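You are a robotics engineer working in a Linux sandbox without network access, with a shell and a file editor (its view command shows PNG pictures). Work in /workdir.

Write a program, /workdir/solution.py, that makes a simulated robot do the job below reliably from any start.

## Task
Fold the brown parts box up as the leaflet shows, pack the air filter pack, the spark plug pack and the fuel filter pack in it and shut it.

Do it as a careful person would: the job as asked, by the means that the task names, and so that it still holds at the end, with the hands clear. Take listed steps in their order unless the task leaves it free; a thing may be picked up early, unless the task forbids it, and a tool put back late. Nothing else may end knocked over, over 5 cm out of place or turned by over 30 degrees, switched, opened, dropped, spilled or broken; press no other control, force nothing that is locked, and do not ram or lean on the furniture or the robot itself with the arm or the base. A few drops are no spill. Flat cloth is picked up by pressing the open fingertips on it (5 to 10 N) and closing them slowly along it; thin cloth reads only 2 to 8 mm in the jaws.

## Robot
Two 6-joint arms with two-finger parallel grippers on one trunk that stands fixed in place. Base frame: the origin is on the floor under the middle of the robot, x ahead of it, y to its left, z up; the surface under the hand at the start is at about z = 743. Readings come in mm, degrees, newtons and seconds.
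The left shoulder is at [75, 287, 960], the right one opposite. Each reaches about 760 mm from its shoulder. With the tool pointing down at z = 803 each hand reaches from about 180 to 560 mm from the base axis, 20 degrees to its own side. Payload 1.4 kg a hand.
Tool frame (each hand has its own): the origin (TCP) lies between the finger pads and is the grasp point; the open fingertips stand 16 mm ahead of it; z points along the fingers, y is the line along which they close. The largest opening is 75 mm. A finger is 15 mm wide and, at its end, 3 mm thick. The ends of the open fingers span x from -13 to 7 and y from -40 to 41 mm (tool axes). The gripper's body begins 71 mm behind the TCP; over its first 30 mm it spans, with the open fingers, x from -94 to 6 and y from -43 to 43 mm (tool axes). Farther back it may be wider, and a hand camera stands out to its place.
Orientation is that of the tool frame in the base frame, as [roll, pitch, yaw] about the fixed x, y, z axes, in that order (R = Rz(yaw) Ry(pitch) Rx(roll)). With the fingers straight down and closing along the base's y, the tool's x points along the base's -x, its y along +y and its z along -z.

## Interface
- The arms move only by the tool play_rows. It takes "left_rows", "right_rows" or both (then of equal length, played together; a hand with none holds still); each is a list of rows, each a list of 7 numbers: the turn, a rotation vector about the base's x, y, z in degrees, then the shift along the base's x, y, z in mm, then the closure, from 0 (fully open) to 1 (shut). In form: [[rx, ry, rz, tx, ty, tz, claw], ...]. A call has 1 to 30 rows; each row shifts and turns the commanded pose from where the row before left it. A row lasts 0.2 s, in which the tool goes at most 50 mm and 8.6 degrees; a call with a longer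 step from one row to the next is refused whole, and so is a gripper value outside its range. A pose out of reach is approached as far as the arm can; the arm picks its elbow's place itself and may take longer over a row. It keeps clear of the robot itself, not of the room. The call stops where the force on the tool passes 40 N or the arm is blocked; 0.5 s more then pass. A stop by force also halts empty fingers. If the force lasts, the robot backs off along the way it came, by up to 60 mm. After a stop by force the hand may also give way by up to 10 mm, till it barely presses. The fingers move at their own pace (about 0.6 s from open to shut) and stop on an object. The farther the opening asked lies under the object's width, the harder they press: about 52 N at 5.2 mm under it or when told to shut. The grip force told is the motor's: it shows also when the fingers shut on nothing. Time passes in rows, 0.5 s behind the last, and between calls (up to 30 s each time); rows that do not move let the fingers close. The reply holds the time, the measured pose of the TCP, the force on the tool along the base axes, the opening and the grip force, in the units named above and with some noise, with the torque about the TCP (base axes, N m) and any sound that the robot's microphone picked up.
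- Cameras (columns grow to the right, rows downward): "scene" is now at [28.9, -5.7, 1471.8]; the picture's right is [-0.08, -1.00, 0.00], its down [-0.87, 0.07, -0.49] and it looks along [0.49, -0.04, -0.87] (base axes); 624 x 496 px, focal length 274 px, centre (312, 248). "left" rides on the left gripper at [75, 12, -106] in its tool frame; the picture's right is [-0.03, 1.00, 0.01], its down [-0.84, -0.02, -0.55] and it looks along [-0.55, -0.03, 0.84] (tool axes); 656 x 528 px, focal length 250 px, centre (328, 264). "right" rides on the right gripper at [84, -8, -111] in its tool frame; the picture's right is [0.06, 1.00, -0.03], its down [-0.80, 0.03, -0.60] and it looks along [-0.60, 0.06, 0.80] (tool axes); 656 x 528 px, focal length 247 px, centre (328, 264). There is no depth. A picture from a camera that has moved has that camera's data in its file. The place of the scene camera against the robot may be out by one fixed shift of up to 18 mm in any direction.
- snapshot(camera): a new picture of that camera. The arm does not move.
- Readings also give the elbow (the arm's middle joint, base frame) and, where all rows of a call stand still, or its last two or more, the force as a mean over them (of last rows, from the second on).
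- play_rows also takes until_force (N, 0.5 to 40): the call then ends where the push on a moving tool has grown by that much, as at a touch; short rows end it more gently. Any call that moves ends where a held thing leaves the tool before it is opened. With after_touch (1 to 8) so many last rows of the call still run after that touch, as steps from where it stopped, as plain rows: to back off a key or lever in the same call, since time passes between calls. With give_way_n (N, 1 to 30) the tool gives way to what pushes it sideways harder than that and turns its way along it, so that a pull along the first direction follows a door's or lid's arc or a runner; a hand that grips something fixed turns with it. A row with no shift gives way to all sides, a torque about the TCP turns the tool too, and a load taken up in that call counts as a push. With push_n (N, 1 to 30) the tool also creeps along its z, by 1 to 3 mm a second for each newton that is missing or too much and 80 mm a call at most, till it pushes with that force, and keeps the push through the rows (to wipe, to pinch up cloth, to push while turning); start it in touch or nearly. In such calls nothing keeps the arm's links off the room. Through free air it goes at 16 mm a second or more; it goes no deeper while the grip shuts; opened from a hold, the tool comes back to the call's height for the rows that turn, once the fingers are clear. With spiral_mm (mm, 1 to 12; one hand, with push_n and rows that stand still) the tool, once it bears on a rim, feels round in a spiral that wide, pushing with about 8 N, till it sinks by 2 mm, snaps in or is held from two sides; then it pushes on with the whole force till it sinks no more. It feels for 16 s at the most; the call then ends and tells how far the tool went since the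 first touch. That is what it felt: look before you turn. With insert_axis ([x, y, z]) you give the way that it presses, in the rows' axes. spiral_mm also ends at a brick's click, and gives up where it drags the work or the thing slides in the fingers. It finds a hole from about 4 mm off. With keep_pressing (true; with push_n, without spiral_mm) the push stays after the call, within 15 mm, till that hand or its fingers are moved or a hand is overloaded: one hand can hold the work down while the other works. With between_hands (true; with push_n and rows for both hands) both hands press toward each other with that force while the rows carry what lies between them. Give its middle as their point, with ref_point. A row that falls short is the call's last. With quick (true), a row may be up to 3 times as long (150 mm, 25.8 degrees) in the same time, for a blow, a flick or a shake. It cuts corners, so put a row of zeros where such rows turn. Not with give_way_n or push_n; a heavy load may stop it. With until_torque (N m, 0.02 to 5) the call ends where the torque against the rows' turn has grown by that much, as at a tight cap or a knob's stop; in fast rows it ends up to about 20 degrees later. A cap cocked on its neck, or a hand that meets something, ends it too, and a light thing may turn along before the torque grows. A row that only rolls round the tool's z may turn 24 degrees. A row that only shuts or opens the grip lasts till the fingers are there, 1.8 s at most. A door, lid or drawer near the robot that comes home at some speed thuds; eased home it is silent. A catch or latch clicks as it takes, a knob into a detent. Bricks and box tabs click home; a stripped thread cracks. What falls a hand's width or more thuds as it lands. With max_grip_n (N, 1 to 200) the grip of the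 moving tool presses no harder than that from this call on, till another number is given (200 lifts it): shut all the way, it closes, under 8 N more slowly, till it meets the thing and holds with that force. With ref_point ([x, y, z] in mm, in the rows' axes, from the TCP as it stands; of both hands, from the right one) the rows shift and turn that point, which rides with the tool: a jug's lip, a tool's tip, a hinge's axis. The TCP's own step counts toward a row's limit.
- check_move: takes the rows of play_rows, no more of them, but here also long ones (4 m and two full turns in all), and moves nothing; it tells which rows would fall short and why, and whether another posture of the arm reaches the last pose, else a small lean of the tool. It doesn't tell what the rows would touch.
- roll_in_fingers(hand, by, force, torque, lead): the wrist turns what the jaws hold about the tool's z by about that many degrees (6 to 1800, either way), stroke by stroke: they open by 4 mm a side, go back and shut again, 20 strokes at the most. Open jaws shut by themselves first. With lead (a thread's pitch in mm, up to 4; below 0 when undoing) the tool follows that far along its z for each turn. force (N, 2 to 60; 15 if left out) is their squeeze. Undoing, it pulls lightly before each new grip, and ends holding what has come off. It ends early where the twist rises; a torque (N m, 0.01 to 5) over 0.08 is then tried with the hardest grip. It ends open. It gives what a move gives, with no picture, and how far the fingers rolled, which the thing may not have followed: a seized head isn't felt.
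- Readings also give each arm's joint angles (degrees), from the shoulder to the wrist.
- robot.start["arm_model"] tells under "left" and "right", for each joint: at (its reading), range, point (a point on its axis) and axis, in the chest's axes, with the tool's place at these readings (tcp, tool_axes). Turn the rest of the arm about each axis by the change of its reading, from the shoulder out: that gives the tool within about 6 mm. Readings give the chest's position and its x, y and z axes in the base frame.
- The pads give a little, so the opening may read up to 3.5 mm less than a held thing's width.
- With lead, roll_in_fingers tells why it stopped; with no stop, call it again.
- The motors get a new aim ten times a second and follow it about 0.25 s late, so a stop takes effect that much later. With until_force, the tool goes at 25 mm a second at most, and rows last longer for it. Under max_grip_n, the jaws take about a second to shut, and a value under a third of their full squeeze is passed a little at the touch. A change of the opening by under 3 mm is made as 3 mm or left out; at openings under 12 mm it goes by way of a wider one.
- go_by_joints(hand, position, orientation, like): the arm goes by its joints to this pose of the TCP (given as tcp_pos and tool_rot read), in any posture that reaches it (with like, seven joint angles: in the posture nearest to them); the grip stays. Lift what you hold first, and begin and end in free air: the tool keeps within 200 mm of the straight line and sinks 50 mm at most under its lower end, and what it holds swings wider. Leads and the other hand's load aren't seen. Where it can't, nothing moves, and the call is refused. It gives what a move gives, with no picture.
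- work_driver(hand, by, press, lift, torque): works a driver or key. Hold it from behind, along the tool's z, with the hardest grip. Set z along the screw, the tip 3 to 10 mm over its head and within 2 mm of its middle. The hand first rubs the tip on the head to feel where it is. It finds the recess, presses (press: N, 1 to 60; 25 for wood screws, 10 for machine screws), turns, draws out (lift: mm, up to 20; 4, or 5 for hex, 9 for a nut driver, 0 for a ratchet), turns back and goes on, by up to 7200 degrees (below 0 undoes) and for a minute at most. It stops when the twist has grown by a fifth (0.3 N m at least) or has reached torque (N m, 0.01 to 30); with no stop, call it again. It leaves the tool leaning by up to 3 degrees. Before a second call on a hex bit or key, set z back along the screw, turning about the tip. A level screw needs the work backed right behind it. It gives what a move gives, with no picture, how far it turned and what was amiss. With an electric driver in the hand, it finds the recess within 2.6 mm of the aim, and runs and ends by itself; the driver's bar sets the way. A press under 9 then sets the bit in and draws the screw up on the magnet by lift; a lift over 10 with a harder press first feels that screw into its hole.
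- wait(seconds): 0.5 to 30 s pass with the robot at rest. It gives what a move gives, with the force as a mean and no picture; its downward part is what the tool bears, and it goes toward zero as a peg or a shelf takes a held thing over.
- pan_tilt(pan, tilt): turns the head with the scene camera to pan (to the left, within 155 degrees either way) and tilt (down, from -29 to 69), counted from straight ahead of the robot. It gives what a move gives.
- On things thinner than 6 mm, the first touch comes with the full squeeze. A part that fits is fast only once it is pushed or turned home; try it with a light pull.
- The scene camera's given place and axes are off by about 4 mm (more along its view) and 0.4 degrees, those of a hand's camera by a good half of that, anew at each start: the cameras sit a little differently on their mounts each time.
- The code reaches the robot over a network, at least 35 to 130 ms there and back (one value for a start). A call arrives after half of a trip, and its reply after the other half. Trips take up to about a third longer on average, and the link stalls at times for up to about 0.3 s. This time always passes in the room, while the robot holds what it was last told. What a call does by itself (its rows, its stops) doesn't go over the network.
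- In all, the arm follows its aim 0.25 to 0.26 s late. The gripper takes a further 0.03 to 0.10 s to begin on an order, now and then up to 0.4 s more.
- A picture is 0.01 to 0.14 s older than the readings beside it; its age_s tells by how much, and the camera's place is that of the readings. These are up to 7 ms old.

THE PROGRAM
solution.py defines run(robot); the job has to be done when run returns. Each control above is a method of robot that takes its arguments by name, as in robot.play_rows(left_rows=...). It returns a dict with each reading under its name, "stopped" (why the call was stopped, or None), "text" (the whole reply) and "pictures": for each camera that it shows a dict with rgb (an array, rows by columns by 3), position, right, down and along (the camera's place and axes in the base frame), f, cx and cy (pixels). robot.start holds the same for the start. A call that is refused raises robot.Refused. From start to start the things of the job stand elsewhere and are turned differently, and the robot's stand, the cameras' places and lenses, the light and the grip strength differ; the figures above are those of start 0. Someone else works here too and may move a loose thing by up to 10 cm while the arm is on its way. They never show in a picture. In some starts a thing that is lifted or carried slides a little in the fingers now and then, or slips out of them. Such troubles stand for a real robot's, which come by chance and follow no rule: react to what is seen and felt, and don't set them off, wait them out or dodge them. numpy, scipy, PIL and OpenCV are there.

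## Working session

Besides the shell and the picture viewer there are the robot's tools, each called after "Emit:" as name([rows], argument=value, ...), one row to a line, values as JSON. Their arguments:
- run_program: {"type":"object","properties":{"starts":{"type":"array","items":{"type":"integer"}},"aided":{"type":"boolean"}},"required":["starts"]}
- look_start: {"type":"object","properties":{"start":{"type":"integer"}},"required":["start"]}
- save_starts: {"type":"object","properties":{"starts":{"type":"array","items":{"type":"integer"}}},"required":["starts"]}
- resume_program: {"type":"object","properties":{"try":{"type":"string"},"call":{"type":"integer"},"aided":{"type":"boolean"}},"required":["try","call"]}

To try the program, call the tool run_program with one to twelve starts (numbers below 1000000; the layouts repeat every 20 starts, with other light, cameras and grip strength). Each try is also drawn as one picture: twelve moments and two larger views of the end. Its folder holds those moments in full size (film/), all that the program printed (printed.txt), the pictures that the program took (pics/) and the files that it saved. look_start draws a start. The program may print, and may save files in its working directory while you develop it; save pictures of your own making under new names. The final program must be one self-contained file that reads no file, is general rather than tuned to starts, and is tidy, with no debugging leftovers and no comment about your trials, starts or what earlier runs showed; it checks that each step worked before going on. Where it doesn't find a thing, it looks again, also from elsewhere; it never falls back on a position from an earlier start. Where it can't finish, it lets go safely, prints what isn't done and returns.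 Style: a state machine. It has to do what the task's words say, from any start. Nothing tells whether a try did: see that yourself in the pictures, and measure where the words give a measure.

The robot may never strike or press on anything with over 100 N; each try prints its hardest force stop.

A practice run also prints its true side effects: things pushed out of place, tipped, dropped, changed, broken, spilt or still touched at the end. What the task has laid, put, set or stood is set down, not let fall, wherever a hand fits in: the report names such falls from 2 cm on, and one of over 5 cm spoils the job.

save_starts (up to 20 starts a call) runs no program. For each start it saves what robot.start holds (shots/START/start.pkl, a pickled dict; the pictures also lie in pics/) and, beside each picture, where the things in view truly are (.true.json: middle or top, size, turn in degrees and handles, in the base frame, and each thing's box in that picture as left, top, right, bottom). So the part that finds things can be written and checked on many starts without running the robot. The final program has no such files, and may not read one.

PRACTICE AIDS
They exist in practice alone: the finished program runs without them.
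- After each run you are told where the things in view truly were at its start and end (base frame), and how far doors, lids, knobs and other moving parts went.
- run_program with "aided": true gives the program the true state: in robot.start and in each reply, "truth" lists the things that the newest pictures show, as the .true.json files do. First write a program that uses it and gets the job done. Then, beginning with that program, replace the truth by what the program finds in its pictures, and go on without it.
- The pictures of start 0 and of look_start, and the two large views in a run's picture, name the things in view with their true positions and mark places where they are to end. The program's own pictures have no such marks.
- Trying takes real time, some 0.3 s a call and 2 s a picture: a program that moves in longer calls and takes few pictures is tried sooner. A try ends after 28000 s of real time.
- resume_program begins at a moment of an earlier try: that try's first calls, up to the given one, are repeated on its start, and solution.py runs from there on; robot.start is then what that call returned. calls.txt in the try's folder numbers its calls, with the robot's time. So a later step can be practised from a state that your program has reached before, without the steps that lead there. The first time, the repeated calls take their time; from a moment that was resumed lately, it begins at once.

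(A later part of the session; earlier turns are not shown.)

```bash
cd /workdir; cat build.py; wc -l src/*; cat src/kin.py src/model.py
```

```text
import sys,glob,base64,zlib,os
# usage: build.py mod1,mod2,.. [run tag]   (dev build, optional resume state)
mods=['kin','model','arm','view']+sys.argv[1].split(',')
src=''.join(open(f'/workdir/src/{m}.py').read() for m in mods)
res='None'
if len(sys.argv)>2:
    f=glob.glob(f'/workdir/runs/{sys.argv[2]}*/state_{sys.argv[3]}_*.pkl')[0]; n=int(f[:-4].split('_')[-1])
    res=repr((n,base64.b64encode(zlib.compress(open(f,'rb').read())).decode())); print('resume',os.path.basename(os.path.dirname(f)),n)
open('/workdir/solution.py','w').write(src+'\nRESUME='+res+'\nrun=quiet(run)\n')
  189 src/arm.py
   69 src/dev.py
   27 src/exp.py
   44 src/exp1.py
   69 src/job0.py
   97 src/kin.py
   49 src/model.py
  285 src/view.py
  829 total
import numpy as np
import cv2
from scipy.spatial.transform import Rotation as Rot

DOWN = np.diag([-1.0, 1.0, -1.0])
JOINTS = [0, 1, 3, 4, 5, 6]


def rot(vec_deg):
    return cv2.Rodrigues(np.radians(np.asarray(vec_deg, float)))[0]


def rotvec(R):
    return Rot.from_matrix(R).as_rotvec(degrees=True)


def rx(a):
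    return rot([a, 0, 0])


def ry(a):
    return rot([0, a, 0])


def rz(a):
    return rot([0, 0, a])


def pose(p=(0, 0, 0), R=None):
    T = np.eye(4)
    T[:3, 3] = p
    if R is not None:
        T[:3, :3] = R
    return T


def inv(T):
    return pose(-T[:3, :3].T @ T[:3, 3], T[:3, :3].T)


def apply(T, P):
    return np.asarray(P, float) @ T[:3, :3].T + T[:3, 3]


def unit(v):
    v = np.asarray(v, float)
    return v / np.linalg.norm(v)


def turn_about(point, axis, deg):
    R = rot(np.asarray(axis, float) * deg)
    return pose(point - R @ point, R)


class Chain:
    """Kinematics of one arm, in the base frame."""

    def __init__(self, model, chest):
        self.at = np.array(model["at"], float)[JOINTS]
        self.range = np.array(model["range"], float)[JOINTS]
        self.point = apply(chest, np.array(model["point"], float)[JOINTS])
        self.axis = np.array([unit(chest[:3, :3] @ np.array(model["axis"][j])) for j in JOINTS])
        u, _, vt = np.linalg.svd(np.array(model["tool_axes"], float).T)
        self.home = chest @ pose(model["tcp"], u @ vt)

    def frames(self, q):
        """Tool pose, and each joint's point and axis."""
        T = np.eye(4)
        points, axes = np.zeros((6, 3)), np.zeros((6, 3))
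        for j in range(6):
            points[j], axes[j] = apply(T, self.point[j]), T[:3, :3] @ self.axis[j]
            T = T @ turn_about(self.point[j], self.axis[j], q[j] - self.at[j])
        return T @ self.home, points, axes

    def fk(self, q):
        return self.frames(q)[0]

    def jacobian(self, q):
        T, points, axes = self.frames(q)
        return T, np.vstack([np.cross(axes, T[:3, 3] - points).T * np.pi / 180, axes.T])

    def ik(self, goal, q, rounds=40):
        """Joint angles nearest to q for the goal, and what is missed (mm)."""
        q = np.array(q, float)
        weight = np.array([1, 1, 1, 3, 3, 3.0])
        for _ in range(rounds):
            T, J = self.jacobian(q)
            e = np.r_[goal[:3, 3] - T[:3, 3], rotvec(goal[:3, :3] @ T[:3, :3].T)] * weight
            if np.linalg.norm(e) < 0.03:
                break
            J = J * weight[:, None]
            dq = np.linalg.solve(J.T @ J + 0.02 * np.eye(6), J.T @ e)
            q = q + dq * min(1.0, 25.0 / max(np.abs(dq).max(), 1e-9))
        return q, float(np.linalg.norm(e))

    def margin(self, q):
        return float(np.minimum(q - self.range[:, 0], self.range[:, 1] - q).min())


# ---- The box as a chain of flat panels (mm; x across, y toward the lid, z up, origin mid-floor) ----

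THICK = 2.8


def _mirror(points, sx, sy):
    return [(x * sx, y * sy) for x, y in points]


def _both_sides(half):
    return half + _mirror(half, -1, 1)[::-1]


def _panels():
    """name: (parent, point on the crease, outward direction, outline in the flat blank)."""
    table = {"floor": (None, (0, 0), (0, 0), _both_sides([(96.5, -81.5), (96.5, 81.5)]))}
    table["front"] = ("floor", (0, -81.5), (0, -1), _both_sides([(97.8, -81.5), (97.8, -134.5)]))
    table["rim"] = ("front", (0, -134.5), (0, -1), _both_sides([(93, -134.5), (93, -141.5)]))
    table["inner"] = ("rim", (0, -141.5), (0, -1), _both_sides([(93, -141.5), (91, -193.5)]))
    table["back"] = ("floor", (0, 81.5), (0, 1), _both_sides([(97.8, 81.5), (97.8, 135)]))
    table["lid"] = ("back", (0, 135), (0, 1), _both_sides([(92, 135), (92, 288.5)]))
    table["flap"] = ("lid", (0, 288.5), (0, 1), _both_sides([(88, 288.5), (77, 333.5)]))
    ear = [(99.5, 78.5), (99.5, 138), (137, 138), (147.5, 119), (147.5, 78.5)]
    wing = [(91.5, 282), (137.5, 264), (137.5, 190), (128, 170), (115, 152), (105, 143), (91.5, 139)]
    for s, tag in ((1, "+"), (-1, "-")):
        side = [(96.5, -78.5), (149.5, -78.5), (149.5, 78.5), (96.5, 78.5)]
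        table["side" + tag] = ("floor", (96.5 * s, 0), (s, 0), _mirror(side, s, 1))
        table["fear" + tag] = ("side" + tag, (0, -78.5), (0, -1), _mirror(ear, s, -1))
        table["bear" + tag] = ("side" + tag, (0, 78.5), (0, 1), _mirror(ear, s, 1))
        table["wing" + tag] = ("lid", (91.5 * s, 0), (s, 0), _mirror(wing, s, 1))
    return table


PANELS = _panels()
NAMES = list(PANELS)


def panel_poses(angles):
    """Each panel's map from flat-blank to box coordinates, for these fold angles."""
    out = {}
    for name, (parent, point, away, _) in PANELS.items():
        if parent is None:
            out[name] = np.eye(4)
        else:
            axis = np.array([away[1], -away[0], 0.0])
            out[name] = out[parent] @ turn_about(np.array([*point, 0.0]), axis, angles.get(name, 0.0))
    return out
```

```bash
cd /workdir; cat src/arm.py src/job0.py src/dev.py src/exp.py
```

```text
# ---- Arms ----

HANDS = ("left", "right")
TIP = np.array([4.0, 0.0, 16.0])     # end of the shut fingers, tool frame
OPENING = 75.0


class Trouble(Exception):
    """A step cannot be carried out."""


def between(A, B, t):
    return pose(A[:3, 3] + (B[:3, 3] - A[:3, 3]) * t, rot(rotvec(B[:3, :3] @ A[:3, :3].T) * t) @ A[:3, :3])


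def gap(A, B):
    return np.linalg.norm(B[:3, 3] - A[:3, 3]), np.linalg.norm(rotvec(B[:3, :3] @ A[:3, :3].T))


def tool_at(point, R, local=TIP):
    """Tool pose with orientation R that puts a point of the tool at the given place."""
    return pose(np.asarray(point, float) - R @ local, R)


class Way:
    """A way point: true tool pose, closure, and the force that the fingertips are to exert there."""

    def __init__(self, T=None, claw=None, push=None, at=TIP, step=None, rows=1):
        self.T, self.claw, self.push, self.at, self.step, self.rows = T, claw, push, at, step, rows


class Arm:
    """One arm: its readings, its commanded pose and the calibration that links them to the truth."""

    def __init__(self, name, start):
        self.name = name
        self.side = 1 if name == "left" else -1
        chest = pose(start["chest position"], np.array(start["chest axes"]).T)
        self.chain = Chain(start["arm_model"][name], chest)
        self.offset = np.zeros(6)        # true joint angles less their readings
        self.mount = np.zeros(7)         # camera shift, turn and focal length error
        self.claw = 0.0
        self.swing = 0.0                 # way the first joint last turned, for its play
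        self.q_read = None
        self.read(start)
        self.sync()

    def read(self, reply):
        n = self.name
        q = np.array(reply[n + "_joint angles"], float)[JOINTS]
        if self.q_read is not None:
            self.swing = float(np.clip(self.swing + (q[0] - self.q_read[0]) / PLAY, -1, 1))
        self.q_read = q
        R = Rot.from_euler("xyz", reply[n + "_tool_rot"], degrees=True).as_matrix()
        self.as_read = pose(reply[n + "_tcp_pos"], R)
        self.force = np.array(reply.get(n + "_mean force", reply[n + "_contact_force"]), float)
        self.width = float(reply[n + "_grip_width"])

    def sync(self):
        self.aim, self.q, self.push = self.as_read.copy(), self.q_read.copy(), np.zeros(6)

    def wind_up(self, q, push):
        """How far to command the soft joints past q so that the fingertips push with this force."""
        if not np.any(push):
            return np.zeros(6)
        T, points, axes = self.chain.frames(q)
        torque = (np.cross(axes, T[:3, 3] - points) @ push[:3] + axes @ push[3:]) / 1000
        return np.degrees(torque / STIFFNESS)

    def state(self):
        _, points, axes = self.chain.frames(self.q_read)
        return points, axes, self.as_read.copy(), self.swing

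    def true_pose(self, state=None, offset=None):
        points, axes, T, swing = state or self.state()
        dq = (self.offset if offset is None else offset) - np.array([PLAY * swing, 0, 0, 0, 0, 0])
        for j in range(5, -1, -1):
            T = turn_about(points[j], axes[j], dq[j]) @ T
        return T

    def goal(self):
        """Where the tool truly is if it has reached its command."""
        return self.chain.fk(self.q + self.offset)

    def solve(self, T, q=None):
        """Commanded joint angles for a true pose, or None if out of reach."""
        q, miss = self.chain.ik(T, (self.q if q is None else q) + self.offset)
        q = q - self.offset
        return q if miss < 0.5 and self.chain.margin(q) > 0.5 and q[2] > 8 else None

    def solve_anew(self, T):
        """The same, from the usual elbow-up posture."""
        shoulder = self.chain.point[0]
        wrist = apply(T, [-44, 0, -190]) - shoulder
        heading = np.degrees(np.arctan2(wrist[1], wrist[0]))
        turn = heading * np.sign(self.chain.axis[0][2])
        for roll in (0, 80, -80):
            q = self.solve(T, np.array([turn, 45, 85, 50, 90, roll], float))
            if q is not None:
                return q
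        return None


PLAY = 0.14
STIFFNESS = np.array([80.0, 75.0, 80.0, 13.0, 10.0, 10.0])


class Rig:
    """The robot, moved in calibrated coordinates."""

    def __init__(self, robot):
        self.robot = robot
        self.arm = {h: Arm(h, robot.start) for h in HANDS}
        self.sounds = []
        self.stopped = None

    def take(self, reply):
        for arm in self.arm.values():
            arm.read(reply)
        self.stopped = reply["stopped"]
        self.sounds += [line for line in reply["text"].splitlines() if line.startswith(("sound", "heard"))]
        return reply

    def play(self, tracks, **options):
        """Plays lists of (joint angles, closure), one entry a row. False if the call was stopped."""
        count = max(len(t) for t in tracks.values())
        for first in range(0, count, 30):
            rows = {}
            for h, track in tracks.items():
                arm = self.arm[h]
                rows[h + "_rows"] = []
                for k in range(first, min(first + 30, count)):
                    arm.q, arm.claw, arm.push = track[min(k, len(track) - 1)]
                    T = arm.chain.fk(arm.q + arm.wind_up(arm.q, arm.push))
                    step = [*rotvec(T[:3, :3] @ arm.aim[:3, :3].T), *(T[:3, 3] - arm.aim[:3, 3]), arm.claw]
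                    rows[h + "_rows"].append([float(v) for v in step])
                    arm.aim = T
            self.take(self.robot.play_rows(**rows, **options))
            if self.stopped:
                for h in tracks:
                    self.arm[h].sync()
                return False
        return True

    def track(self, hand, points, step=30.0, turn=6.0):
        """Rows through way points, in straight pieces."""
        arm = self.arm[hand]
        T, q, c, F = arm.goal(), arm.q, arm.claw, arm.push
        out = []
        for w in points:
            goal = T if w.T is None else w.T
            c1 = c if w.claw is None else w.claw
            F1 = np.zeros(6) if w.push is None else np.r_[w.push, np.cross(goal[:3, :3] @ w.at, w.push)]
            shift, angle = gap(T, goal)
            n = max(int(max(shift / (w.step or step), angle / turn, np.linalg.norm((F1 - F)[:3]) / 5) - 1e-6) + 1, w.rows)
            for k in range(1, n + 1):
                q = arm.solve(between(T, goal, k / n), q)
                if q is None:
                    raise Trouble(f"the {hand} hand cannot reach {np.round(goal[:3, 3])}")
                out.append((q, c + (c1 - c) * k / n, F + (F1 - F) * k / n))
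            T, c, F = goal, c1, F1
        return out

    def move(self, hand, points, step=30.0, turn=6.0, **options):
        return self.play({hand: self.track(hand, points, step, turn)}, **options)

    def joint_track(self, hand, q_goal, claw=None, q_from=None):
        arm = self.arm[hand]
        q0 = arm.q if q_from is None else q_from
        n = 1
        while True:
            qs = [q0 + (q_goal - q0) * k / n for k in range(n + 1)]
            Ts = [arm.chain.fk(q) for q in qs]
            worst = max(max(d / 40, a / 7.5) for d, a in map(gap, Ts, Ts[1:]))
            if worst <= 1:
                return [(q, arm.claw if claw is None else claw, np.zeros(6)) for q in qs[1:]]
            n = max(n + 1, int(n * worst))

    def grip(self, hand, claw, **options):
        return self.play({hand: [(self.arm[hand].q, claw, self.arm[hand].push)] * 2}, **options)

    def rest(self, seconds=0.5):
        self.take(self.robot.wait(seconds=seconds))

    def look(self, camera):
        picture = self.robot.snapshot(camera=camera)["pictures"][camera]
        return View(picture, self.arm.get(camera))


# ---- The job ----

BENCH_Z = 742.0


def hand_frame(yaw=0.0, lean=(0.0, 0.0)):
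    """Tool orientation: turned by yaw about the vertical, then its fingers swung toward +x and +y by lean."""
    return rot([lean[1], -lean[0], 0]) @ rz(yaw) @ DOWN


class Base:
    def __init__(self, robot):
        self.rig = Rig(robot)
        self.arm = self.rig.arm
        self.survey = Survey(self.arm)
        self.box = None

    def park_q(self, hand):
        return self.arm[hand].solve_anew(pose([270, 420 * self.arm[hand].side, 960], DOWN))

    def park(self, *hands, claw=None):
        self.rig.play({h: self.rig.joint_track(h, self.park_q(h), claw) for h in hands})

    def fly(self, hand, T, claw=None):
        q = self.arm[hand].solve_anew(T)
        if q is None:
            raise Trouble(f"the {hand} hand cannot reach {np.round(T[:3, 3])}")
        self.rig.play({hand: self.rig.joint_track(hand, q, claw)})

    def find(self):
        self.park(*HANDS, claw=0.0)
        self.rig.robot.pan_tilt(pan=0, tilt=62)
        view = self.rig.look("scene")
        b, share = find_blank(view, BENCH_Z)
        self.survey.z, self.survey.places = b[2], [b[[0, 1, 3]]]
        self.survey.add(view)
        print("blank", b, share, self.survey.fit([5, 3]))

    def calibrate(self):
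        S = self.survey
        for hand in HANDS:
            arm = self.arm[hand]
            s = arm.side
            first = True
            for yaw, lean, dy, d in ((0, (15, 0), 0, 190), (-70, (10, -20), 60, 140), (20, (0, 10), 100, 110),
                                     (60, (20, -15), -40, 130), (-30, (30, -25), -90, 120)):
                target = apply(S.blank(), [0, 70, 0]) + [0, dy * s, 0]
                for more in (0, 8, 16, 24):
                    R = hand_frame(yaw * s, (lean[0] + more, lean[1] * s))
                    T = tool_at(target, R, np.array([30, 0, d]))
                    q = arm.solve_anew(T)
                    if q is not None and q[2] > 25 and apply(T, [84, 0, -111])[0] > 190:
                        break
                else:
                    print("skip", hand, yaw)
                    continue
                self.rig.play({hand: self.rig.joint_track(hand, q) + [(q, 0.0, np.zeros(6))] * 2})
                view = self.rig.look(hand)
                if first:
                    S.coarse_turn(view)
                S.add(view)
                print(hand, S.fit([14, 8, 4] if first else [10, 4]), len(view.tips))
                first = False
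            self.park(hand)
        print(S.fit([4, 3], len(S.shots)))
        self.box = S.blank()
        print(*[np.r_[a.offset, a.mount].round(2) for a in self.arm.values()], S.places, S.z, sep="\n")


import pickle, base64, zlib, io, traceback
np.set_printoptions(suppress=True, linewidth=200, precision=1)
class Proxy:
    def __init__(s, robot, n=0):
        s._r = robot; s.n = n; s.start = robot.start; s.Refused = robot.Refused; s.truth = {}; s.t = 0
        s._note(robot.start)
    def _note(s, r):
        for t in r.get('truth', []) or []:
            s.truth[t['name'].replace('brown parts box ', '')] = t
        s.t = r.get('t', s.t)
        known = ('t:', 'left', 'right', 'chest', 'head', 'taken')
        for line in r.get('text', '').splitlines():
            if not line.startswith(known): print('   #', s.n, line[:200])
    def __getattr__(s, k):
        f = getattr(s._r, k)
        def g(**kw):
            r = f(**kw); s.n += 1; s._note(r); return r
        return g
class _P(pickle.Pickler):
    def persistent_id(s, o):
        if isinstance(o, Proxy): return 'robot'
        if isinstance(o, type) and o.__name__ in globals() and globals()[o.__name__] is o and o.__module__ == Proxy.__module__: return 'c:' + o.__name__
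class _U(pickle.Unpickler):
    def persistent_load(s, i): return s.robot if i == 'robot' else globals()[i[2:]]
def save_state(job, tag):
    for v, _ in job.survey.shots:
        v.memo = None
    f = io.BytesIO(); keep = [(v, v.log) for v, _ in job.survey.shots]
    for v, _ in keep: v.log = None
    _P(f).dump(job.__dict__)
    for v, l in keep: v.log = l
    open('state_%s_%d.pkl' % (tag, job.rig.robot.n), 'wb').write(f.getvalue())
    print('== saved', tag, 'call', job.rig.robot.n, 't', job.rig.robot.t)
def load_state(cls, robot):
    u = _U(io.BytesIO(zlib.decompress(base64.b64decode(RESUME[1])))); u.robot = Proxy(robot, RESUME[0])
    job = cls.__new__(cls); job.__dict__.update(u.load())
    for v, _ in job.survey.shots: v.log = np.log(v.rgb.astype(np.float32) + 6)
    for a in job.arm.values(): a.__dict__.setdefault('push', np.zeros(6))
    return job
SHORT = {'left side': 'side-', 'right side': 'side+', 'left front ear': 'fear-', 'right front ear': 'fear+', 'left back ear': 'bear-', 'right back ear': 'bear+', 'front wall': 'front', 'wall top': 'rim', 'inner wall': 'inner', 'back wall': 'back', 'lid': 'lid', 'lid flap': 'flap', 'left lid wing': 'wing-', 'right lid wing': 'wing+'}
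def truth(job, cams=('scene',), tag=''):
    r = job.rig.robot; r.truth.clear()
    for c in cams: job.rig.look(c)
    b = r.truth.get('brown parts box', {})
    print('  T', tag, 'n', r.n, b.get('centre'), b.get('yaw'), b.get('tilt'), {SHORT[k]: round(t['now']) for k, t in r.truth.items() if k in SHORT and abs(t['now']) > .9}, '?' + ','.join(v for k, v in SHORT.items() if k not in r.truth))
def say(job, tag, hands=HANDS):
    out = []
    for h, a in job.arm.items():
        if a.goal()[2, 3] < 930 and h in hands:
            p = apply(inv(job.box) @ a.true_pose(), TIP); g = apply(inv(job.box) @ a.goal(), TIP)
            out.append('%s tip %s lag %s F %s w %.1f' % (h[0], p, p - g, job.box[:3, :3].T @ a.force, a.width))
    print(' ', tag, *out, job.rig.stopped or '')
KLOG = []
_take = Rig.take
def _take2(s, reply):
    r = _take(s, reply)
    for h, a in s.arm.items():
        KLOG.append((h, a.q + a.wind_up(a.q, a.push), a.q_read.copy(), a.chain.jacobian(a.q_read)[1], np.r_[reply[h + '_contact_force'], reply[h + '_wrist_torque']], reply['stopped']))
    return r
Rig.take = _take2

def quiet(f):
    def g(robot):
        try: f(robot)
        except Exception: traceback.print_exc(file=__import__('sys').stdout)
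        print(' ' * 3000)
    return g
def run(robot):
    job=load_state(Base,robot)
    rig=job.rig; B=job.box
    def P(x,y,z): return apply(B,[x,y,z])
    def V(x,y,z): return B[:3,:3]@[x,y,z]
    yaw=job.survey.places[-1][2]
    job.fly('left',tool_at(P(60,130,70),rz(yaw)@rx(-20)@rz(-90)@DOWN),0)
    def R(t): return rz(yaw)@ry(t)@rx(30)@rz(90)@DOWN
    def inner(w): return np.array([4,w/2+1.5,16.])
    def W(t,w,f,share=0,x=78,z=1.4,**k): return Way(tool_at(P(x,-20,z),R(-t),inner(w)),1-w/75,[0,0,-f],inner(w)-[0,share*w,0],**k)
    def tell(tag):
        a=job.arm['right']; T=inv(B)@a.true_pose(); w=a.width
        print(tag,'in',apply(T,inner(w)),'out',apply(T,inner(w)*[1,-1,1]),B[:3,:3].T@a.force,w,rig.robot.wait(seconds=.5)['right_grip_force'])
    print(apply(inv(B)@W(10,75,0).T,inner(75)*[1,-1,1]))
    job.fly('right',W(0,75,0,z=50).T,0)
    for sq in (8,14,20):
        rig.move('right',[W(-2,75,0,z=15),W(-2,75,0),W(-2,75,25,.2)],max_grip_n=sq); tell('press')
        def Wc(*a,**k):
            w=W(*a,**k); w.claw=.5; return w
        rig.move('right',[Wc(-2,69,25,.2),Wc(-2,69,25,.2,rows=5)]); tell('close')
        for t,w in ((0,69),(3,69),(7,69),(12,68),(20,66)):
            rig.move('right',[Wc(t,w,25,0,rows=4)]); tell('tilt %d'%t); truth(job,('left',))
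            if job.arm['right'].width<50: break
        rig.move('right',[W(t,75,18,0,rows=6)]); tell('open'); truth(job,('left',))
        rig.move('right',[W(t,75,0,0),W(t,75,0,0,z=40)])
        if rig.robot.truth['right side']['now']>5: break
    save_state(job,'end')
```

```bash
cd /workdir; cat src/view.py; cat src/exp1.py; ls runs; ls shots/7 shots/7/pics
```

```text
# ---- Pictures ----

class View:
    """A picture with its camera; a hand camera's place follows the arm's calibration."""

    def __init__(self, picture, arm=None):
        self.rgb = np.asarray(picture["rgb"])
        self.log = np.log(self.rgb.astype(np.float32) + 6)
        self.f = float(picture["f"])
        self.centre = np.array([picture["cx"], picture["cy"]], float) - 0.5
        u, _, vt = np.linalg.svd(np.array([picture["right"], picture["down"], picture["along"]], float).T)
        self.given = pose(picture["position"], u @ vt)
        self.arm = arm
        self.name = arm.name if arm else "scene"
        if arm:
            self.state = arm.state()
            self.width = arm.width
            self.bracket = inv(arm.as_read) @ self.given
        self.fix = np.zeros(7)

    def camera(self, offset=None, mount=None):
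        """Camera pose and focal length."""
        if self.arm is None:
            m, T = self.fix if mount is None else mount, self.given
        else:
            m, T = self.arm.mount if mount is None else mount, self.arm.true_pose(self.state, offset) @ self.bracket
        return T @ pose(m[:3], rot(m[3:6])), self.f * (1 + m[6] / 100)

    def pixels(self, Q, f):
        return Q[..., :2] / np.maximum(Q[..., 2:], 1.0) * f + self.centre

    def project(self, P):
        C, f = self.camera()
        return self.pixels(apply(inv(C), P), f)

    def on_plane(self, uv, z):
        C, f = self.camera()
        uv = np.asarray(uv, float)
        d = np.concatenate([(uv - self.centre) / f, np.ones(uv.shape[:-1] + (1,))], -1) @ C[:3, :3].T
        return C[:3, 3] + d * (z - C[2, 3]) / d[..., 2:]


def sample(image, uv, outside=np.nan):
    """Bilinear samples of a float image at pixel places of any shape."""
    flat = np.clip(uv.reshape(-1, 2), -9, 9999).astype(np.float32)
    pad = (-len(flat)) % 512
    grid = np.vstack([flat, np.zeros((pad, 2), np.float32)]).reshape(-1, 512, 2)
    out = cv2.remap(image, grid, None, cv2.INTER_LINEAR, borderMode=cv2.BORDER_CONSTANT, borderValue=(outside,) * 4)
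    return out.reshape((-1,) + image.shape[2:])[:len(flat)].reshape(uv.shape[:-1] + image.shape[2:])


def in_polygon(polygon, P):
    """Which of the points P[..., 2] lie in the polygon."""
    inside = np.zeros(P.shape[:-1], bool)
    for (x0, y0), (x1, y1) in zip(polygon, polygon[1:] + polygon[:1]):
        if y0 != y1:
            inside ^= ((y0 > P[..., 1]) != (y1 > P[..., 1])) & (P[..., 0] < x0 + (x1 - x0) * (P[..., 1] - y0) / (y1 - y0))
    return inside


def blank_outline(step=5.0):
    """Points along the flat blank's outline, with outward normals."""
    points, normals = [], []
    for _, _, _, polygon in PANELS.values():
        corners = np.array(polygon, float)
        sense = np.sign(cv2.contourArea(corners.astype(np.float32), True))
        for a, b in zip(corners, np.roll(corners, -1, 0)):
            length = np.linalg.norm(b - a)
            d = (b - a) / length
            for t in np.arange(4, length - 3, step):
                points.append(a + d * t)
                normals.append(np.array([d[1], -d[0]]) * sense)
    P, N = np.array(points), np.array(normals)
    free = ~np.any([in_polygon(p[3], P + N * 6) for p in PANELS.values()], 0)
    return np.c_[P[free], np.zeros(free.sum())], np.c_[N[free], np.zeros(free.sum())]


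OUTLINE, OUTWARD = blank_outline()
BENCH_OVER_CARD = np.array([0.15, 0.4, 0.45], np.float32)     # the bench is lighter than the card, most so in blue


def flat_pose(b):
    return pose(b[:3], rz(b[3]))


def find_blank(view, z):
    """Searches a picture for the flat blank: [x, y, z, yaw] and the share of its outline that shows."""
    cell = 3.0
    xs, ys = np.arange(-100, 1000, cell), np.arange(-750, 750, cell)
    grid = np.stack([*np.meshgrid(xs, ys, indexing="ij"), np.full((len(xs), len(ys)), z)], -1)
    top = sample(cv2.GaussianBlur(view.log, (0, 0), 0.7), view.project(grid))
    light = cv2.GaussianBlur(top @ BENCH_OVER_CARD, (0, 0), 1.0)
    gx, gy = np.gradient(light)
    warm = cv2.erode((top[..., 0] - top[..., 2] > 0.12).astype(np.uint8), np.ones((5, 5), np.uint8))
    size = np.maximum(np.hypot(gx, gy), 0.03)
    gx, gy = np.nan_to_num(gx / size * warm), np.nan_to_num(gy / size * warm)
    best = (0, None)
    P, N = OUTLINE[::2], OUTWARD[::2]
    i0, i1, j0, j1 = 100, 250, 130, 370
    for yaw in np.arange(-180, 180, 2.0):
        shifts = np.round(P @ rz(yaw).T / cell).astype(int)
        score = np.zeros((i1 - i0, j1 - j0), np.float32)
        for (di, dj, _), n in zip(shifts, N @ rz(yaw).T):
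            a = max(0, -(i0 + di))
            window = (slice(i0 + di + a, i1 + di), slice(j0 + dj, j1 + dj))
            part = np.maximum(gx[window] * n[0] + gy[window] * n[1], 0) ** 2
            score[a:a + len(part)] += part
        i, j = np.unravel_index(score.argmax(), score.shape)
        if score[i, j] > best[0]:
            best = (score[i, j], np.array([xs[i0 + i], ys[j0 + j], z, yaw]))
    return best[1], best[0] / len(P)


def match_outline(view, B, reach):
    """Finds the blank's edge near its expected place: box points, their pixels and edge normals."""
    C, f = view.camera()
    T = inv(C) @ B
    P = OUTLINE.copy()
    P[:, 2] = np.where(((inv(T)[:3, 3] - P) * OUTWARD).sum(1) > 0, -THICK / 2, THICK / 2)
    Q = apply(T, P)
    uv = view.pixels(Q, f)
    along = view.pixels(apply(T, P + np.cross(OUTWARD, [0, 0, 1])), f) - uv
    along /= np.maximum(np.linalg.norm(along, axis=1, keepdims=True), 1e-9)
    n = along[:, ::-1] * [1, -1]
    n *= np.sign(((view.pixels(apply(T, P + OUTWARD), f) - uv) * n).sum(1, keepdims=True))
    s = np.arange(-reach - 2, reach + 2.01, 0.5)
    line = uv[:, None] + n[:, None] * s[None, :, None]
    image = cv2.GaussianBlur(view.log, (0, 0), 0.6 if reach < 8 else 1.2)
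    colour = sum(sample(image, line + k * along[:, None]) for k in (-1.5, 0, 1.5)) / 3
    light = colour @ BENCH_OVER_CARD
    warm = colour[..., 0] - colour[..., 2]
    step = np.nan_to_num(light[:, 4:] - light[:, :-4]) * (warm[:, :-4] > 0.25)
    i = np.clip(np.argmax(step * (1 - 0.3 * np.abs(s[2:-2]) / reach), 1), 1, step.shape[1] - 2)
    k = np.arange(len(i))
    a, b, c = step[k, i - 1], step[k, i], step[k, i + 1]
    shift = s[2:-2][i] + 0.5 * np.clip(0.5 * (a - c) / np.minimum(a - 2 * b + c, -1e-6), -1, 1)
    ok = (Q[:, 2] > 40) & (b > 0.07) & (a > 0) & (c > 0) & ~hidden_by_gripper(view, uv)
    return P[ok], (uv + n * shift[:, None])[ok], n[ok]


FINGER = np.array([[7, 0, 17], [7, 4, 17], [-2, 0, 17], [-2, 4, 17], [8, 0, -72], [8, 26, -72], [-60, 0, -72], [-60, 26, -72]], float)


def gripper_parts(width):
    """Corner points of the convex pieces of a hand, in its tool frame."""
    body = np.array([[x, y, z] for x in (-94, 8) for y in (-50, 50) for z in (-68, -101)], float)
    wrist = np.array([[x, y, z] for x in (-76, -12) for y in (-32, 32) for z in (-101, -215)], float)
    return [(FINGER + [0, width / 2, 0]) * [1, s, 1] for s in (-1, 1)] + [body, wrist]


def hidden_by_gripper(view, uv):
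    """Which pixels a hand camera's own gripper covers."""
    if view.arm is None:
        return np.zeros(len(uv), bool)
    C, f = view.camera()
    T = inv(C) @ view.arm.true_pose(view.state)
    mask = np.zeros(view.rgb.shape[:2], np.uint8)
    for part in gripper_parts(view.width):
        hull = cv2.convexHull(np.clip(view.pixels(apply(T, part), f), -3000, 3000).astype(np.int32))
        cv2.fillConvexPoly(mask, hull, 1)
    return sample(cv2.dilate(mask, np.ones((9, 9), np.uint8)).astype(np.float32), uv, 1.0) > 0


def find_fingertips(view):
    """Tool points and pixels of those fingertips that stand out against their background."""
    C, f = view.camera()
    T = inv(C) @ view.arm.true_pose(view.state)
    red = view.rgb[..., 0].astype(np.float32)
    out = []
    for s in (-1, 1) if view.width > 20 else (0,):
        point = np.array([5.1, s * (view.width / 2 + 1.8), 16.0])
        u, v = view.pixels(apply(T, point), f).astype(int)
        window = red[v - 16:v + 22, u - 16:u + 17]
        light, dark = np.median(window[:5]), np.percentile(window[-6:], 12)
        if light < 1.6 * dark or window[:5].min() < 0.7 * light:
            continue
        fine = cv2.resize(window, None, fx=4, fy=4, interpolation=cv2.INTER_CUBIC) < (light + dark) / 2
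        labels = cv2.connectedComponents(fine.astype(np.uint8))[1]
        rows, cols = np.nonzero(labels == np.bincount(labels[-8:][labels[-8:] > 0]).argmax())
        top = rows.min()
        if top > 20:
            out.append((point, np.array([(cols[rows < top + 8].mean() + 0.5) / 4 + u - 16.5, top / 4 + v - 16.5])))
    return out


def gauss_newton(residuals, x, prior, sigma, scale, rounds=4):
    """Robust fit with a Gaussian prior; gives the parameters, the residuals and the covariance."""
    x = x.copy()
    for k in range(rounds):
        e = residuals(x)
        if k % 2 == 0:
            J = np.array([(residuals(x + d) - e) / 0.02 for d in np.eye(len(x)) * 0.02]).T
        w = 1 / (1 + (e / scale) ** 2) / (3 * scale) ** 2
        H = J.T @ (J * w[:, None]) + np.diag(1 / sigma ** 2)
        x -= np.linalg.solve(H, J.T @ (w * e) + (x - prior) / sigma ** 2)
    return x, residuals(x), np.linalg.inv(H)


OFFSET_SIGMA = np.array([0.7, 0.7, 0.9, 2.0, 2.0, 2.0])
MOUNT_SIGMA = np.array([1.8, 1.8, 2.5, 0.25, 0.25, 0.25, 0.5])


class Survey:
    """Fits the flat blank's places and all cameras' errors to the pictures taken of it."""

    def __init__(self, arms):
        self.arms = arms
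        self.scene = np.zeros(7)
        self.places = []         # [x, y, yaw] for each place that the blank has lain in
        self.z = None
        self.shots = []          # (view, index of its place)

    def blank(self, index=-1):
        x, y, yaw = self.places[index]
        return flat_pose([x, y, self.z, yaw])

    def _pack(self):
        arms = [np.r_[a.offset, a.mount] for a in self.arms.values()]
        return np.r_[np.concatenate(arms), self.scene, self.z, np.ravel(self.places)]

    def _unpack(self, x):
        for k, a in enumerate(self.arms.values()):
            a.offset, a.mount = x[13 * k:13 * k + 6].copy(), x[13 * k + 6:13 * k + 13].copy()
        self.scene, self.z, self.places = x[26:33].copy(), x[33], list(x[34:].reshape(-1, 3).copy())
        for view, _ in self.shots:
            view.fix = self.scene

    def add(self, view):
        view.fix = self.scene
        view.tips = find_fingertips(view) if view.arm else []
        self.shots.append((view, len(self.places) - 1))

    def fit(self, reaches, fresh=1):
        """Refits everything, matching the last `fresh` pictures anew; gives their shares of good matches."""
        for reach in reaches:
            for view, index in self.shots[-fresh:]:
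                view.matches = match_outline(view, self.blank(index), reach)
            x = self._pack()
            prior = np.r_[np.zeros(33), x[33:]]
            sigma = np.r_[np.tile(np.r_[OFFSET_SIGMA, MOUNT_SIGMA], 2), 8, 8, 9, 0.4, 0.4, 0.4, 0.5, 15,
                          np.tile([30, 30, 8], len(self.places))]
            self._unpack(gauss_newton(self._residuals, x, prior, sigma, max(0.6, reach / 5))[0])
        x = self._pack()
        return [(int((np.abs(self._errors(x, v, i)[:len(v.matches[0])]) < 1.5).sum()), len(v.matches[0])) for v, i in self.shots[-fresh:]]

    def _errors(self, x, view, index):
        k = 13 * HANDS.index(view.name) if view.arm else 20
        own = np.r_[x[k:k + 13], x[33], x[34 + 3 * index:37 + 3 * index]]
        memo = getattr(view, "memo", None)
        if memo and memo[0] is view.matches and np.array_equal(memo[1], own):
            return memo[2]
        C, f = view.camera(own[:6], own[6:13])
        P, uv, n = view.matches
        e = ((view.pixels(apply(inv(C) @ flat_pose(own[[14, 15, 13, 16]]), P), f) - uv) * n).sum(1)
        if view.tips:
            T = inv(view.bracket @ pose(own[6:9], rot(own[9:12])))
            e = np.r_[e, np.concatenate([view.pixels(apply(T, p), f) - at for p, at in view.tips] * 12)]
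        view.memo = (view.matches, own, e)
        return e

    def _residuals(self, x):
        return np.concatenate([self._errors(x, view, index) for view, index in self.shots])

    def coarse_turn(self, view):
        """Brings an uncalibrated hand camera near enough for matching, by trying wrist errors."""
        arm, B = view.arm, self.blank()
        light = cv2.GaussianBlur(view.log @ BENCH_OVER_CARD, (0, 0), 2.5)
        gv, gu = np.gradient(light)
        warm = cv2.erode((view.log[..., 0] - view.log[..., 2] > 0.1).astype(np.uint8), np.ones((9, 9), np.uint8))
        slope = (np.dstack([gu, gv]) * (warm / np.maximum(np.hypot(gu, gv), 0.015))[..., None]).astype(np.float32)
        P, N = apply(B, OUTLINE[::2]), OUTWARD[::2] @ B[:3, :3].T
        best = (-1, None)
        steps = np.arange(-7, 7.1, 1.0)
        for turn in np.stack(np.meshgrid(steps, steps, steps[::2]), -1).reshape(-1, 3):
            offset = arm.offset + np.r_[0, 0, 0, turn]
            C, f = view.camera(offset)
            uv = view.pixels(apply(inv(C), P), f)
            n = view.pixels(apply(inv(C), P + N), f) - uv
            n /= np.maximum(np.linalg.norm(n, axis=1, keepdims=True), 1e-9)
            score = (np.maximum((sample(slope, uv, 0.0) * n).sum(1), 0) ** 3).sum()
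            if score > best[0]:
                best = (score, offset)
        arm.offset = best[1]
import pickle
def run(robot):
    st=robot.start
    chest=pose(st['chest position'],np.array(st['chest axes']).T)
    ch={h:Chain(st['arm_model'][h],chest) for h in ('left','right')}
    def meas(r,h): return pose(r[h+'_tcp_pos'],Rot.from_euler('xyz',r[h+'_tool_rot'],degrees=True).as_matrix())
    cmd={h:meas(st,h) for h in ch}
    qs={h:np.array(st[h+'_joint angles'])[JOINTS] for h in ch}
    log=[]
    def goq(h,q1):
        q0=qs[h]; n=int(np.abs(q1-q0).max()/4.5)+2
        rows=[]
        for k in range(1,n+1):
            T=ch[h].fk(q0+(q1-q0)*k/n)
            rows.append(list(rotvec(T[:3,:3]@cmd[h][:3,:3].T))+list(T[:3,3]-cmd[h][:3,3])+[0]); cmd[h]=T
        for i in range(0,len(rows),30):
            r=robot.play_rows(**{h+'_rows':rows[i:i+30]})
        qs[h]=q1
        M=meas(r,h); qm=np.array(r[h+'_joint angles'])[JOINTS]
        print(h,(M[:3,3]-cmd[h][:3,3]).round(1),(qm-q1).round(1),'fk',(ch[h].fk(qm)[:3,3]-M[:3,3]).round(1),r['stopped'],r[h+'_contact_force'])
        return r
    park={h:ch[h].ik(pose([250,s*420,960],DOWN),qs[h])[0] for h,s in (('left',1),('right',-1))}
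    for h in ch: goq(h,park[h])
    rng=np.random.default_rng(1)
    for h,s in (('left',1),('right',-1)):
        k=0
        while k<22:
            R=rx(rng.uniform(-25,25))@ry(rng.uniform(-20,30))@rz(rng.uniform(-90,90))@DOWN
            p=np.array([rng.uniform(260,480),s*rng.uniform(-130,230),rng.uniform(830,930)])
            T=pose(p,R)
            cam=apply(T,[80,0,-108]); d=R@[-.4,0,.9]; hit=cam+d*(740-cam[2])/d[2]
            if abs(hit[0]-350)>80 or abs(hit[1])>170 or cam[0]<230: continue
            q,e=ch[h].ik(T,park[h])
            if e>.1 or ch[h].margin(q)<5 or q[2]<25: continue
            if min(ch[h].fk(qs[h]+(q-qs[h])*t)[2,3] for t in np.linspace(0,1,10))<810: continue
            k+=1
            goq(h,q)
            w=robot.wait(seconds=.5)
            r=robot.snapshot(camera=h)
            log.append((h,q,{a:b for a,b in w.items() if a!='truth'},r['pictures'][h]))
        goq(h,park[h])
    r=robot.snapshot(camera='scene')
    print(list(r))
    pickle.dump((st,log,r['pictures']['scene']),open('cal.pkl','wb'))
002_start1
003_start14
004_start7
005_start7
006_start7
007_start7
008_start7
009_start7
010_start7
011_start7
shots/7:
pics
start.pkl

shots/7/pics:
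000_left.json
000_left.png
000_left.true.json
000_right.json
000_right.png
000_right.true.json
000_scene.json
000_scene.png
000_scene.true.json
```

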